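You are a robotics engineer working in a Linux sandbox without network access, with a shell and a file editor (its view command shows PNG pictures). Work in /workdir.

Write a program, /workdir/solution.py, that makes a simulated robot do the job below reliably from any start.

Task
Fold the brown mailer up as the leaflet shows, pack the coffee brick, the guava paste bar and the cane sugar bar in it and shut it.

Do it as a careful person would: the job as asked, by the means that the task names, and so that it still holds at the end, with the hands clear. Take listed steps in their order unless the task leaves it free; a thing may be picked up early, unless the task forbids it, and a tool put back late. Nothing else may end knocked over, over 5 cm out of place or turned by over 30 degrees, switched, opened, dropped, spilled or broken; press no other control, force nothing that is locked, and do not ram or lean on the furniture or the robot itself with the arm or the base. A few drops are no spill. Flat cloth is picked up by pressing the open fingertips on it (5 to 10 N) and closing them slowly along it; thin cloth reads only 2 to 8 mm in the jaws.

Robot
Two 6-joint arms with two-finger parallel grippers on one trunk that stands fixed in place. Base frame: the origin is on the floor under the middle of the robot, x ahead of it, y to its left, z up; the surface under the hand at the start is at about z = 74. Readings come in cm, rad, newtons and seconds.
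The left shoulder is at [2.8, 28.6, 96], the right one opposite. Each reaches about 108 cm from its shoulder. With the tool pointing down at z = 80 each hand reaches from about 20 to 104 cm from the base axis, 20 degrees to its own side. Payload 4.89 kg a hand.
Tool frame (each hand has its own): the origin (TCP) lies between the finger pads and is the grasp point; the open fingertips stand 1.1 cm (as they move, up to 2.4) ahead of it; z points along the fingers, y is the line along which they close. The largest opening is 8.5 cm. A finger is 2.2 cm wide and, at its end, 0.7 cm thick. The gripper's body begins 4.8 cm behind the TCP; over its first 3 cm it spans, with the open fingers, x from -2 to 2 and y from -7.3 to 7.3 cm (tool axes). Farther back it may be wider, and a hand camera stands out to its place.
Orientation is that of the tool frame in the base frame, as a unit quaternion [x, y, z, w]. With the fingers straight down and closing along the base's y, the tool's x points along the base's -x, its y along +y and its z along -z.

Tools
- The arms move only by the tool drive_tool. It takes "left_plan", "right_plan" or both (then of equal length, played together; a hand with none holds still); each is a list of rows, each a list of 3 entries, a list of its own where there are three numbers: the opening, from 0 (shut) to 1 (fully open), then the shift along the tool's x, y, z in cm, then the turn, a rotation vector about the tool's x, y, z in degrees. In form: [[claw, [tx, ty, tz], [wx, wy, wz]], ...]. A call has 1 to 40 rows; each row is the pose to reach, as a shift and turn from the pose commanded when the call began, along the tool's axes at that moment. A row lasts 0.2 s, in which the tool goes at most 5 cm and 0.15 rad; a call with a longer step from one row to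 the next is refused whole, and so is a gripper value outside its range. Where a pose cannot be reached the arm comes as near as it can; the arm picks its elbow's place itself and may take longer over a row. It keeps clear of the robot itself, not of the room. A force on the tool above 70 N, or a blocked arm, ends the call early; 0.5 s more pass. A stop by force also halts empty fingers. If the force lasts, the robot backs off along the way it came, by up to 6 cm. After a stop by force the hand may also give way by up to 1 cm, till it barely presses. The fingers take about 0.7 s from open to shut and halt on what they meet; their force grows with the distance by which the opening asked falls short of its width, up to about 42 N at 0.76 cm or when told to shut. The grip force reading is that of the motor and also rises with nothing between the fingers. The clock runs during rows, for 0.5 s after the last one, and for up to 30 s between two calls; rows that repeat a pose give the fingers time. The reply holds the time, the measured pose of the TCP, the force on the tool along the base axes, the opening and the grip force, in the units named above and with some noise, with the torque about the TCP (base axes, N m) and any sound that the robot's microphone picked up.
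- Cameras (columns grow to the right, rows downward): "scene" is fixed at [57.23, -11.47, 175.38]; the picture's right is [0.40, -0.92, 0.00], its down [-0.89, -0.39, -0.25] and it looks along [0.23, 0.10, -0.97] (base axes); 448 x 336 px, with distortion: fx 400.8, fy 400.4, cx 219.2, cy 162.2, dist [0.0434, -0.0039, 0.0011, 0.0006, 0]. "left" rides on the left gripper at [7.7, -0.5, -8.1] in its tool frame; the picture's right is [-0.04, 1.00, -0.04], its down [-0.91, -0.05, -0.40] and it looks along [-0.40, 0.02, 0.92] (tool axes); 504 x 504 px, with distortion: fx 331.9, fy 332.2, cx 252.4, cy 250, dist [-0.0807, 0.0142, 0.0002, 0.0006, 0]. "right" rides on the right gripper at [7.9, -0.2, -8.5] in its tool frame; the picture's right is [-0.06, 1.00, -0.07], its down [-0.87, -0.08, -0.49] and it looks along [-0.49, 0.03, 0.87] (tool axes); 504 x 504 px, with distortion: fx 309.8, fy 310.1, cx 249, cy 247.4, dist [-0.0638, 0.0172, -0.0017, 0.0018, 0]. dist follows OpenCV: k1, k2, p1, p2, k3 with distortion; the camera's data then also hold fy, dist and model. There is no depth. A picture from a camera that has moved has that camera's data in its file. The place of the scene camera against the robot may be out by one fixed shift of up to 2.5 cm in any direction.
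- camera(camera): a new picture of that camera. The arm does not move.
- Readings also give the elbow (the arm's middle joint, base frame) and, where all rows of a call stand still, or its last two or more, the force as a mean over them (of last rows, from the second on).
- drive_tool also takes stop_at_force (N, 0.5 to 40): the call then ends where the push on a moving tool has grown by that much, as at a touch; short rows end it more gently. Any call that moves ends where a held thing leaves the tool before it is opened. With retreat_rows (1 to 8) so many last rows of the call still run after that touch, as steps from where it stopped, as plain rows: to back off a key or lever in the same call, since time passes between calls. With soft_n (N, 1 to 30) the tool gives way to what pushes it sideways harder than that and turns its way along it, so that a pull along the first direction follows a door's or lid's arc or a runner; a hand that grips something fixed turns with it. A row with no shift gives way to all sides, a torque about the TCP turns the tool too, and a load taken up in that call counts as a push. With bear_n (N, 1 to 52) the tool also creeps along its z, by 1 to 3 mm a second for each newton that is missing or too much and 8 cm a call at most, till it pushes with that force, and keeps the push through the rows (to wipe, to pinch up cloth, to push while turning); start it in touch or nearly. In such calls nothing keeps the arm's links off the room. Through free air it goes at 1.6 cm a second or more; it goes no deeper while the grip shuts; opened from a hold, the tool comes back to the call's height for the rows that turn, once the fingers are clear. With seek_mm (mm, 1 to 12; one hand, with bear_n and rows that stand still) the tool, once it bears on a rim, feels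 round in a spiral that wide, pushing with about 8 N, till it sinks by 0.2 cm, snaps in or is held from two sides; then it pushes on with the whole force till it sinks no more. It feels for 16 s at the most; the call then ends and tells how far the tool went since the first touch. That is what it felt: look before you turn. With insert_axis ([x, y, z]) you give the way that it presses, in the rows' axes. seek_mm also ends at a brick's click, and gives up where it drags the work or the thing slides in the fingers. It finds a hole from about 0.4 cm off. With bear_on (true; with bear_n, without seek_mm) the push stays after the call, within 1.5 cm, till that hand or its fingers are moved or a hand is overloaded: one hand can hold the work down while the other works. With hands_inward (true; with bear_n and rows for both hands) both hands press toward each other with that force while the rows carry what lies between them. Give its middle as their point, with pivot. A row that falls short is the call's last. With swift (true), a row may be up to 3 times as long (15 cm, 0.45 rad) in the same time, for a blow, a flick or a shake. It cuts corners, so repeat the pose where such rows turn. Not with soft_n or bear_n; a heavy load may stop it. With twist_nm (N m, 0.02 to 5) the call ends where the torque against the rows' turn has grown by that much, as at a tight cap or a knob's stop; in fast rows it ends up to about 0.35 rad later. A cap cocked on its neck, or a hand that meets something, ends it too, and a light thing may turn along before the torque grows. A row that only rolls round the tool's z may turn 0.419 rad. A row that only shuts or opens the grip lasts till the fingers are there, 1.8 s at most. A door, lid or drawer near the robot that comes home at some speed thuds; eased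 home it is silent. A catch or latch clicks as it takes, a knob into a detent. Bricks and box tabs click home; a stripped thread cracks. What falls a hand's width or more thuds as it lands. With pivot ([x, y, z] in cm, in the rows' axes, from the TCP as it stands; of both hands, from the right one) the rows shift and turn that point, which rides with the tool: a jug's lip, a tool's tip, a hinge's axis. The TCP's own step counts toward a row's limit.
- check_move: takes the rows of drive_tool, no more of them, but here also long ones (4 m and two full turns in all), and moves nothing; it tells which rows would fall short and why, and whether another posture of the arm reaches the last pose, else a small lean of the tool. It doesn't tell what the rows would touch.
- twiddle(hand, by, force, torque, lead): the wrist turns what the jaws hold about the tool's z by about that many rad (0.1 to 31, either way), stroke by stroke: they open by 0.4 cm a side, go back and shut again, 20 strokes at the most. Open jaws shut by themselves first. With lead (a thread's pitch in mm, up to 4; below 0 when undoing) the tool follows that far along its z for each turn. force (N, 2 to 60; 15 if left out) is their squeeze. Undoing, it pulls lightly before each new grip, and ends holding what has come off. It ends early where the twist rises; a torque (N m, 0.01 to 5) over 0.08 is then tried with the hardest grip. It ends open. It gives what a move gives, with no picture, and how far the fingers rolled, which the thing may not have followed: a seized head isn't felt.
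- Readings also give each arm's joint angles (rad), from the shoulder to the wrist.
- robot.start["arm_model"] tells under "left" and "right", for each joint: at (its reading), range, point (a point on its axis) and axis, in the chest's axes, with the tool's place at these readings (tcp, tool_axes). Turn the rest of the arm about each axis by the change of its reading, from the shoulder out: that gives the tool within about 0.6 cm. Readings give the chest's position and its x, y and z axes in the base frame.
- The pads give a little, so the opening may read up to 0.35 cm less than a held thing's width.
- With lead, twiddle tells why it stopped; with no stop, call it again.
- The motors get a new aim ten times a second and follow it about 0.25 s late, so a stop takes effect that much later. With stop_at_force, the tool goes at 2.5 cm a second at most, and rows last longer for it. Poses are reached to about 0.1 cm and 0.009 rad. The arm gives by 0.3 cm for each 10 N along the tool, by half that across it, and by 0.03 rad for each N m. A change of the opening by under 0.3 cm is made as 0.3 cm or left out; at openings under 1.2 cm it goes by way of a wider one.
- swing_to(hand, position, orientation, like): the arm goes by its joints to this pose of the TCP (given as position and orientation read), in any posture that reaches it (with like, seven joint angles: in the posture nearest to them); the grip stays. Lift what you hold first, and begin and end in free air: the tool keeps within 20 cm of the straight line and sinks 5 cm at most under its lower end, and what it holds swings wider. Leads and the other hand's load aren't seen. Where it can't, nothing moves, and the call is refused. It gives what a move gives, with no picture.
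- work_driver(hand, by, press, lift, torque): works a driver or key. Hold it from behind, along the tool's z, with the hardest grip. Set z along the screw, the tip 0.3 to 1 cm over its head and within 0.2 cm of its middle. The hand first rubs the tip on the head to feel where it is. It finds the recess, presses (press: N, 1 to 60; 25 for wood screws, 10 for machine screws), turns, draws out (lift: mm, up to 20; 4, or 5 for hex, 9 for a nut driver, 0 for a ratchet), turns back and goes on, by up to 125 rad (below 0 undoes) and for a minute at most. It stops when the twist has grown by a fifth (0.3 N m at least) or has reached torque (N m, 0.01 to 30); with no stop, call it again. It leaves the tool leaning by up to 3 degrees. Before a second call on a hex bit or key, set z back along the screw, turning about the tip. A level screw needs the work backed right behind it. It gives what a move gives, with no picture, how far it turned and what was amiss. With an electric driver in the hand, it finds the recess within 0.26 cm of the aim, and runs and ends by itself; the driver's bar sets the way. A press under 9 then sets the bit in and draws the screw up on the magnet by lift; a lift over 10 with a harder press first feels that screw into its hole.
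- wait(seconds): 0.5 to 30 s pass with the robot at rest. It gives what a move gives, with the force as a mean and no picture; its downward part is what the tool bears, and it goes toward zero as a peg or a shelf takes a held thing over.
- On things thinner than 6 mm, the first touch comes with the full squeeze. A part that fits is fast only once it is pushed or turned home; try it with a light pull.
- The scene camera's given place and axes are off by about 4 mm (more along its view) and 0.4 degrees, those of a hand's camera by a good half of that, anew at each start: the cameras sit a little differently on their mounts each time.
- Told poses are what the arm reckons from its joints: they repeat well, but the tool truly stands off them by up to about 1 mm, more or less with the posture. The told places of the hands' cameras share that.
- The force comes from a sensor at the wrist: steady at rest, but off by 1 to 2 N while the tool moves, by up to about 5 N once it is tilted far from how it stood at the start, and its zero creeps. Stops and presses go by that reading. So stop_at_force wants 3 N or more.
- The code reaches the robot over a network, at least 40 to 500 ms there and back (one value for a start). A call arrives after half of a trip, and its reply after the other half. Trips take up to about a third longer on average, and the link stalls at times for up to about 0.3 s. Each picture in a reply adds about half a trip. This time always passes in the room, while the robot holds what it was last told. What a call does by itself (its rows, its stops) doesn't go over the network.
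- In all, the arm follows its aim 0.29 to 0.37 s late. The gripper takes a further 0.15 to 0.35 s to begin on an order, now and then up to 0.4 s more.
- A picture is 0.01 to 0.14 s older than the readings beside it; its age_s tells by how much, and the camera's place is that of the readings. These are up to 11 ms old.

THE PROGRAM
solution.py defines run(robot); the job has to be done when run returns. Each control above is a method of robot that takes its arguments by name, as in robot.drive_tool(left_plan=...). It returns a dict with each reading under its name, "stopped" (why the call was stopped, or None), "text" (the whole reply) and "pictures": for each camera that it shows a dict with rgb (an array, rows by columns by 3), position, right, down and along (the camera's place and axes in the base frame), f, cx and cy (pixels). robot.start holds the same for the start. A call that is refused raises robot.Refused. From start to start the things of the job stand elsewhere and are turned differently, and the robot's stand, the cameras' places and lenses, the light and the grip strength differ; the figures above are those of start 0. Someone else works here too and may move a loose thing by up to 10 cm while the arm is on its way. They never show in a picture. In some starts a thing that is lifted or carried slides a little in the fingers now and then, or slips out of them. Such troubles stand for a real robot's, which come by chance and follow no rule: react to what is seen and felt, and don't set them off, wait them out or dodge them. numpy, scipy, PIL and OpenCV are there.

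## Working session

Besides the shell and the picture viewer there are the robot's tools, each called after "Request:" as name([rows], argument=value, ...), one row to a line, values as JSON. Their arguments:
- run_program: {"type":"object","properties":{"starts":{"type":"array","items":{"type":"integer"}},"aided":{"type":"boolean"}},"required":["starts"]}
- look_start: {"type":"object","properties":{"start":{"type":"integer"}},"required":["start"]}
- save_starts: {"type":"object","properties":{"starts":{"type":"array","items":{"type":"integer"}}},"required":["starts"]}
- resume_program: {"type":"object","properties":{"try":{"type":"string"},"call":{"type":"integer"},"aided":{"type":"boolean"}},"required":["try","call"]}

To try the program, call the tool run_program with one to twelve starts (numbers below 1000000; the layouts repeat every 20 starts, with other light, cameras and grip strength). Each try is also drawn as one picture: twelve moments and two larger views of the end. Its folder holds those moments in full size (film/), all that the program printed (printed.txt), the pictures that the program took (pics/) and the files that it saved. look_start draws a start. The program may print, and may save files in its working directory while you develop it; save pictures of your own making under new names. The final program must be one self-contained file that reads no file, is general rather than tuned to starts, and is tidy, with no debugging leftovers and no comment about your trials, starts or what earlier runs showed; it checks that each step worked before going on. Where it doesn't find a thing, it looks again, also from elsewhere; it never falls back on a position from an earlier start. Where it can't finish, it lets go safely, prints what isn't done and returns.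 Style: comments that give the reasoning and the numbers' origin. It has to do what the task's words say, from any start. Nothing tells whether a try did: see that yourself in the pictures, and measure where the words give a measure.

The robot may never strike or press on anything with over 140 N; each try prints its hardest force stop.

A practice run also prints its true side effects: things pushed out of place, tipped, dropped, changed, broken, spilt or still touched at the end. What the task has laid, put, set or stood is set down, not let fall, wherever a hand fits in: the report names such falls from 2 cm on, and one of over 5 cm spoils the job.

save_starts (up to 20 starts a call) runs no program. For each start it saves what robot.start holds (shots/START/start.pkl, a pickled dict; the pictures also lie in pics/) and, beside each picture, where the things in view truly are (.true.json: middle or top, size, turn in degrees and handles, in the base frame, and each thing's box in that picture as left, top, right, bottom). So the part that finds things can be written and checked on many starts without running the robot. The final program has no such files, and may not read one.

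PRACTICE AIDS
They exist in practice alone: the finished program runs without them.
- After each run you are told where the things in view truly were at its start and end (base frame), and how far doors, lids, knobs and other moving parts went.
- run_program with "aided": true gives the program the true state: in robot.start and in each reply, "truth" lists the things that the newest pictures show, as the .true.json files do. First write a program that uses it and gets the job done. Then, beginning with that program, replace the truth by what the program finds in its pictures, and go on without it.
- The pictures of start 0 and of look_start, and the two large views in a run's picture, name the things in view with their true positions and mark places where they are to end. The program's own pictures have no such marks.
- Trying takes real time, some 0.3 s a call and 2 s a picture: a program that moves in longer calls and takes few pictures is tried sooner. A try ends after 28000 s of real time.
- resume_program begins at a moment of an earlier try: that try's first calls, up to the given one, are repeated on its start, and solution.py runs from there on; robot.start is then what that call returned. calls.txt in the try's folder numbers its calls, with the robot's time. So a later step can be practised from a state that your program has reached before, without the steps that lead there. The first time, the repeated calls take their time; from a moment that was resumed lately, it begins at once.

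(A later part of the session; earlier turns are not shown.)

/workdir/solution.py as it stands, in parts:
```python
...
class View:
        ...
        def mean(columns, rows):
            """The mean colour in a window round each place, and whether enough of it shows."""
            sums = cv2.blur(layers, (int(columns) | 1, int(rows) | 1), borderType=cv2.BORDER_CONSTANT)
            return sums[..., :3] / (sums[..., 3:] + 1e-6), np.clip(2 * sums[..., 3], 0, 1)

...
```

View /workdir/v/a.png

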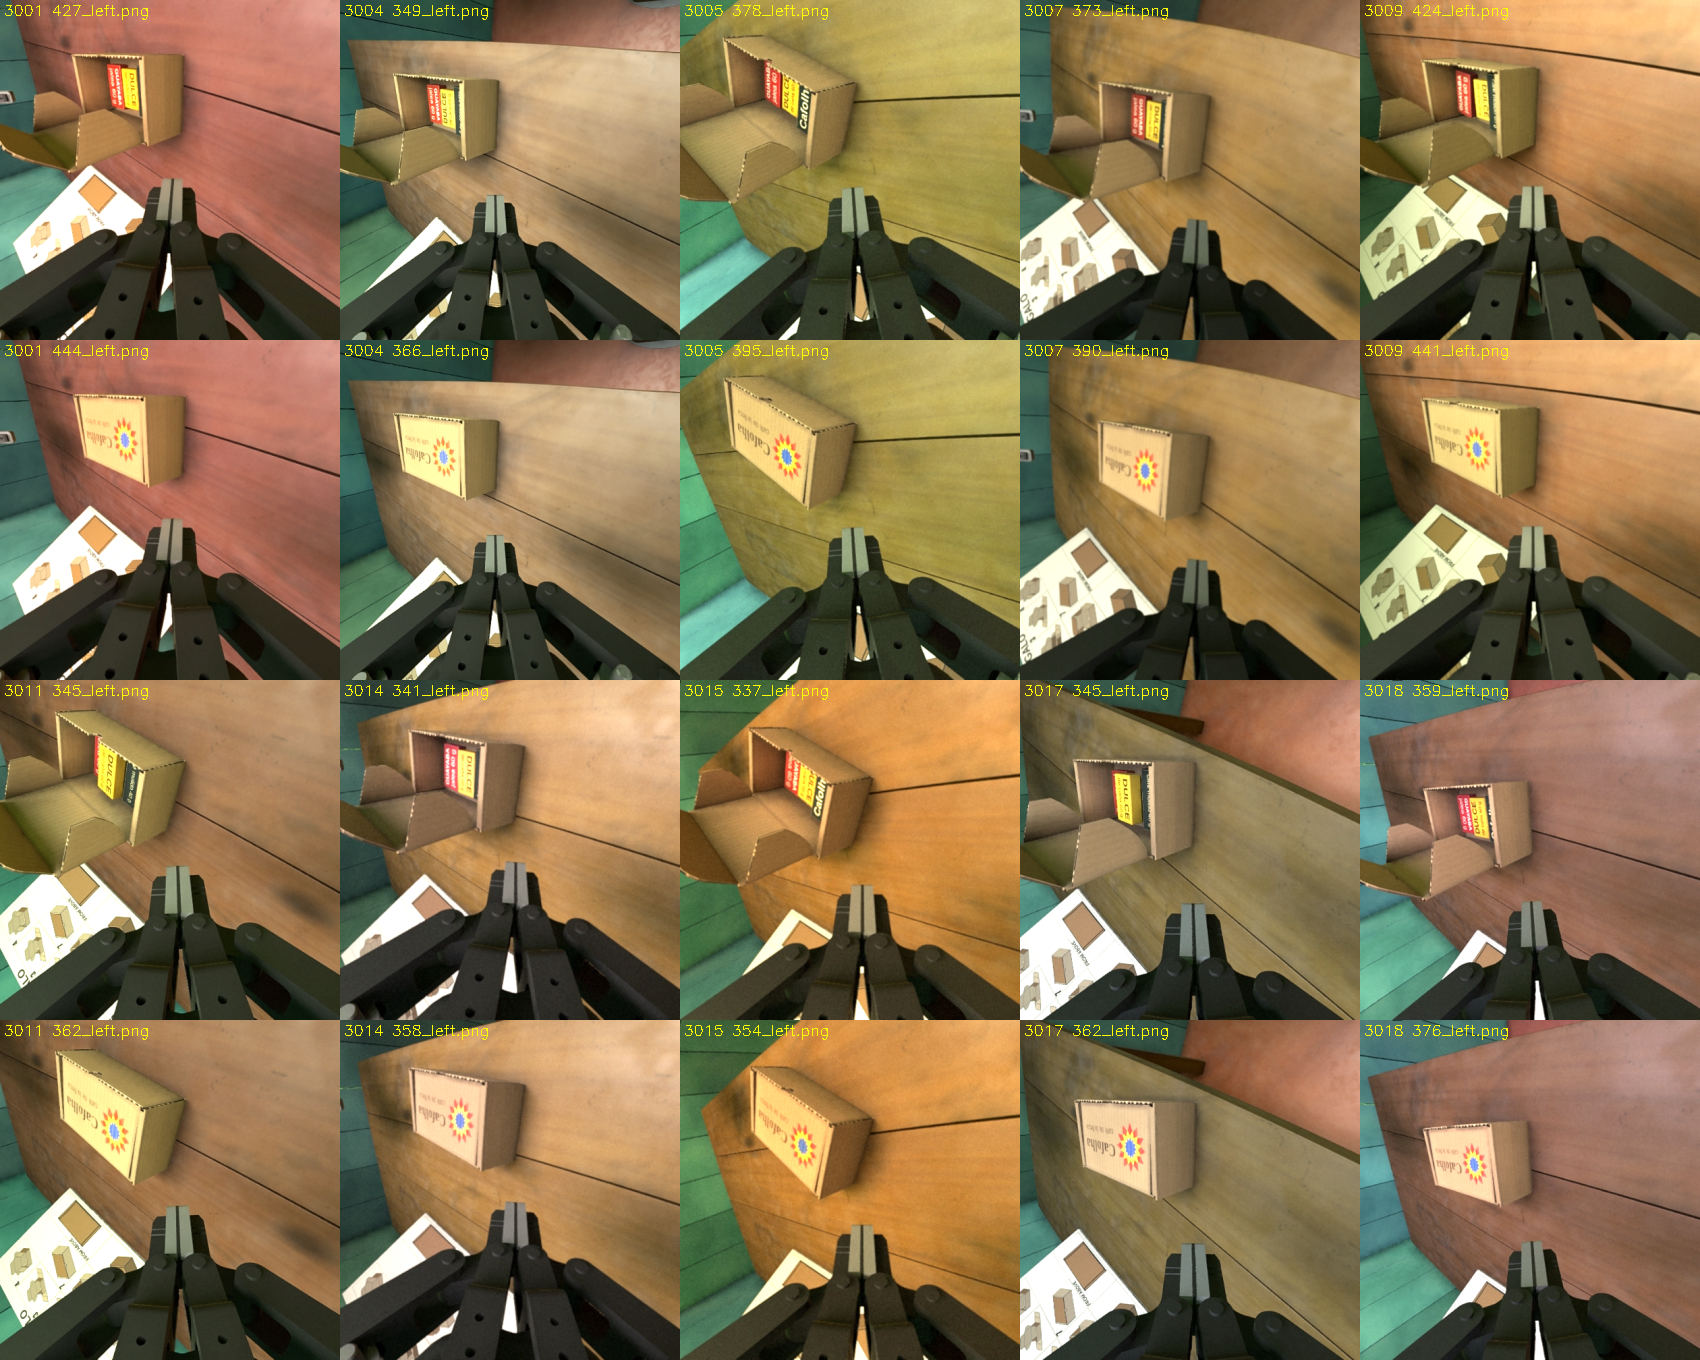

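View /workdir/runs/054_start3001/film.png

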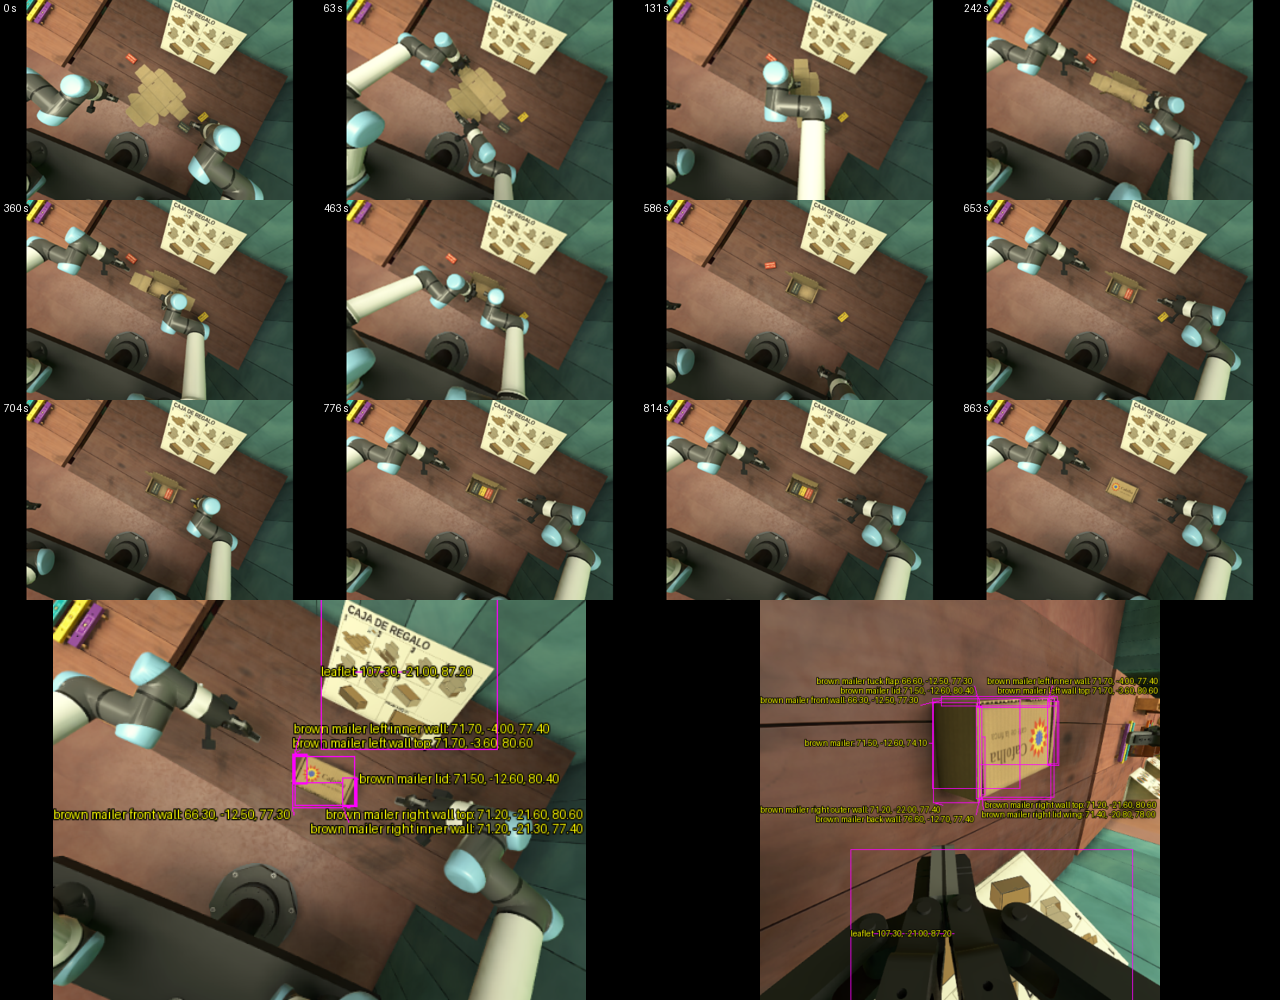

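```bash
cd /workdir && python3 - <<'EOF'
import cv2,glob,numpy as np
T=[]
for d in sorted(glob.glob('/workdir/runs/05[34]_*')):
    f=sorted(glob.glob(d+'/pics/*_right.png'))[-2]
    m=cv2.imread(f); m=np.clip(m*(120/m.mean()),0,255).astype(np.uint8)
    m=cv2.resize(m[20:370,140:490],(330,330),interpolation=cv2.INTER_AREA)
    cv2.putText(m,d.split('start')[-1],(3,15),0,.5,(0,255,255),1); T.append(m)
cv2.imwrite('/workdir/v/a.png',np.vstack([np.hstack(T[i:i+5]) for i in range(0,len(T),5)]))
EOF
md5sum solution.py runs/054_start3001/solution.py runs/053_start3000/solution.py; grep -nE "open\(|imread|imwrite|pickle|truth|np\.load|np\.save|TODO|FIXME|debug|start [0-9]|earlier|trial|tries |runs? showed" solution.py; grep -n "print(" solution.py; python3 -m pyflakes solution.py 2>&1 | head; sed -n 1,45p solution.py
```

```text
2d6ff2e868b0ec6a61a1a385773d0427  solution.py
2d6ff2e868b0ec6a61a1a385773d0427  runs/054_start3001/solution.py
2d6ff2e868b0ec6a61a1a385773d0427  runs/053_start3000/solution.py
262:    A waypoint is (middle of the fingertips, orientation, gap). Entries that are left
683:    """Adjust the entries of state named in spreads till the edges lie on the pictures'.
1800:                print(f'Trouble: {trouble}.')
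1810:            print('Not done: ' + ', '.join(dict.fromkeys(what for what, *_ in steps[number:])) + '.')
1812:    print('The mailer is folded, packed and shut.')
python3.13: No module named pyflakes
"""Fold a die-cut mailer with two arms, pack three gifts in it and shut it.

Lengths are in cm, angles in degrees, forces in N.

The mailer's frame has its origin on the table under the middle of the base, x along
the base's long side, y toward the lid and z up. The blank is symmetric in x, so every
path is written for a hand on the +x side and mirrored for the other one.

Two traits of the card shape all the moves. A fresh crease is stiff up to about 25
degrees and soft once broken, and it then keeps only about 0.55 of the largest angle
it has seen. So a panel that is to stand square by itself is bent to some 160 degrees.
And the blank weighs next to nothing, so one hand holds it whenever the other pushes.
"""
import contextlib
import copy
import itertools

import cv2
import numpy as np
from scipy.spatial.transform import Rotation

# ---------------------------------------------------------------------------- geometry

UP = np.array([0.0, 0.0, 1.0])


def vec(*values):
    return np.array(values, float)


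def sind(angle):
    return np.sin(np.radians(angle))


def cosd(angle):
    return np.cos(np.radians(angle))


def tand(angle):
    return np.tan(np.radians(angle))


def rot(degrees):
    """Matrix of a rotation vector."""
    return cv2.Rodrigues(np.radians(np.asarray(degrees, float)))[0]
```

View /workdir/v/a.png

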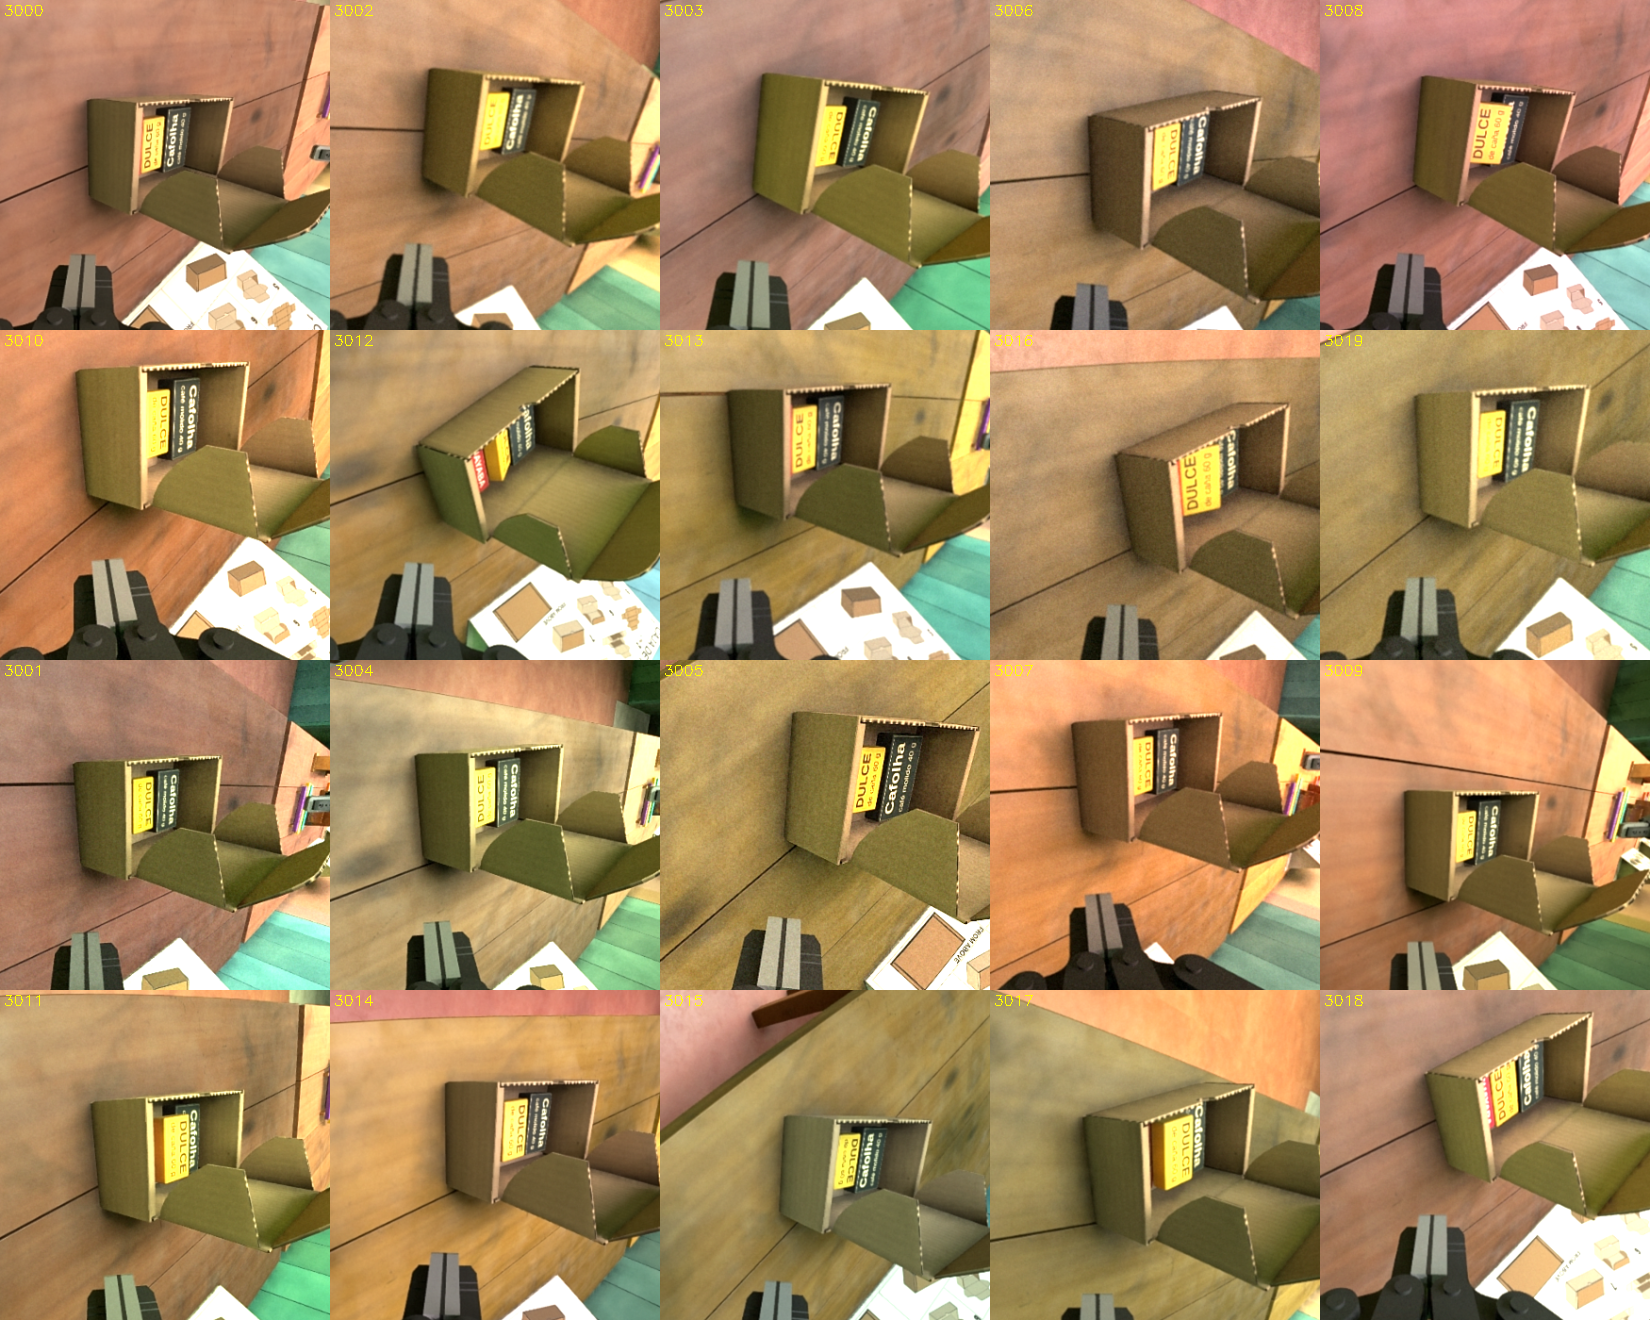

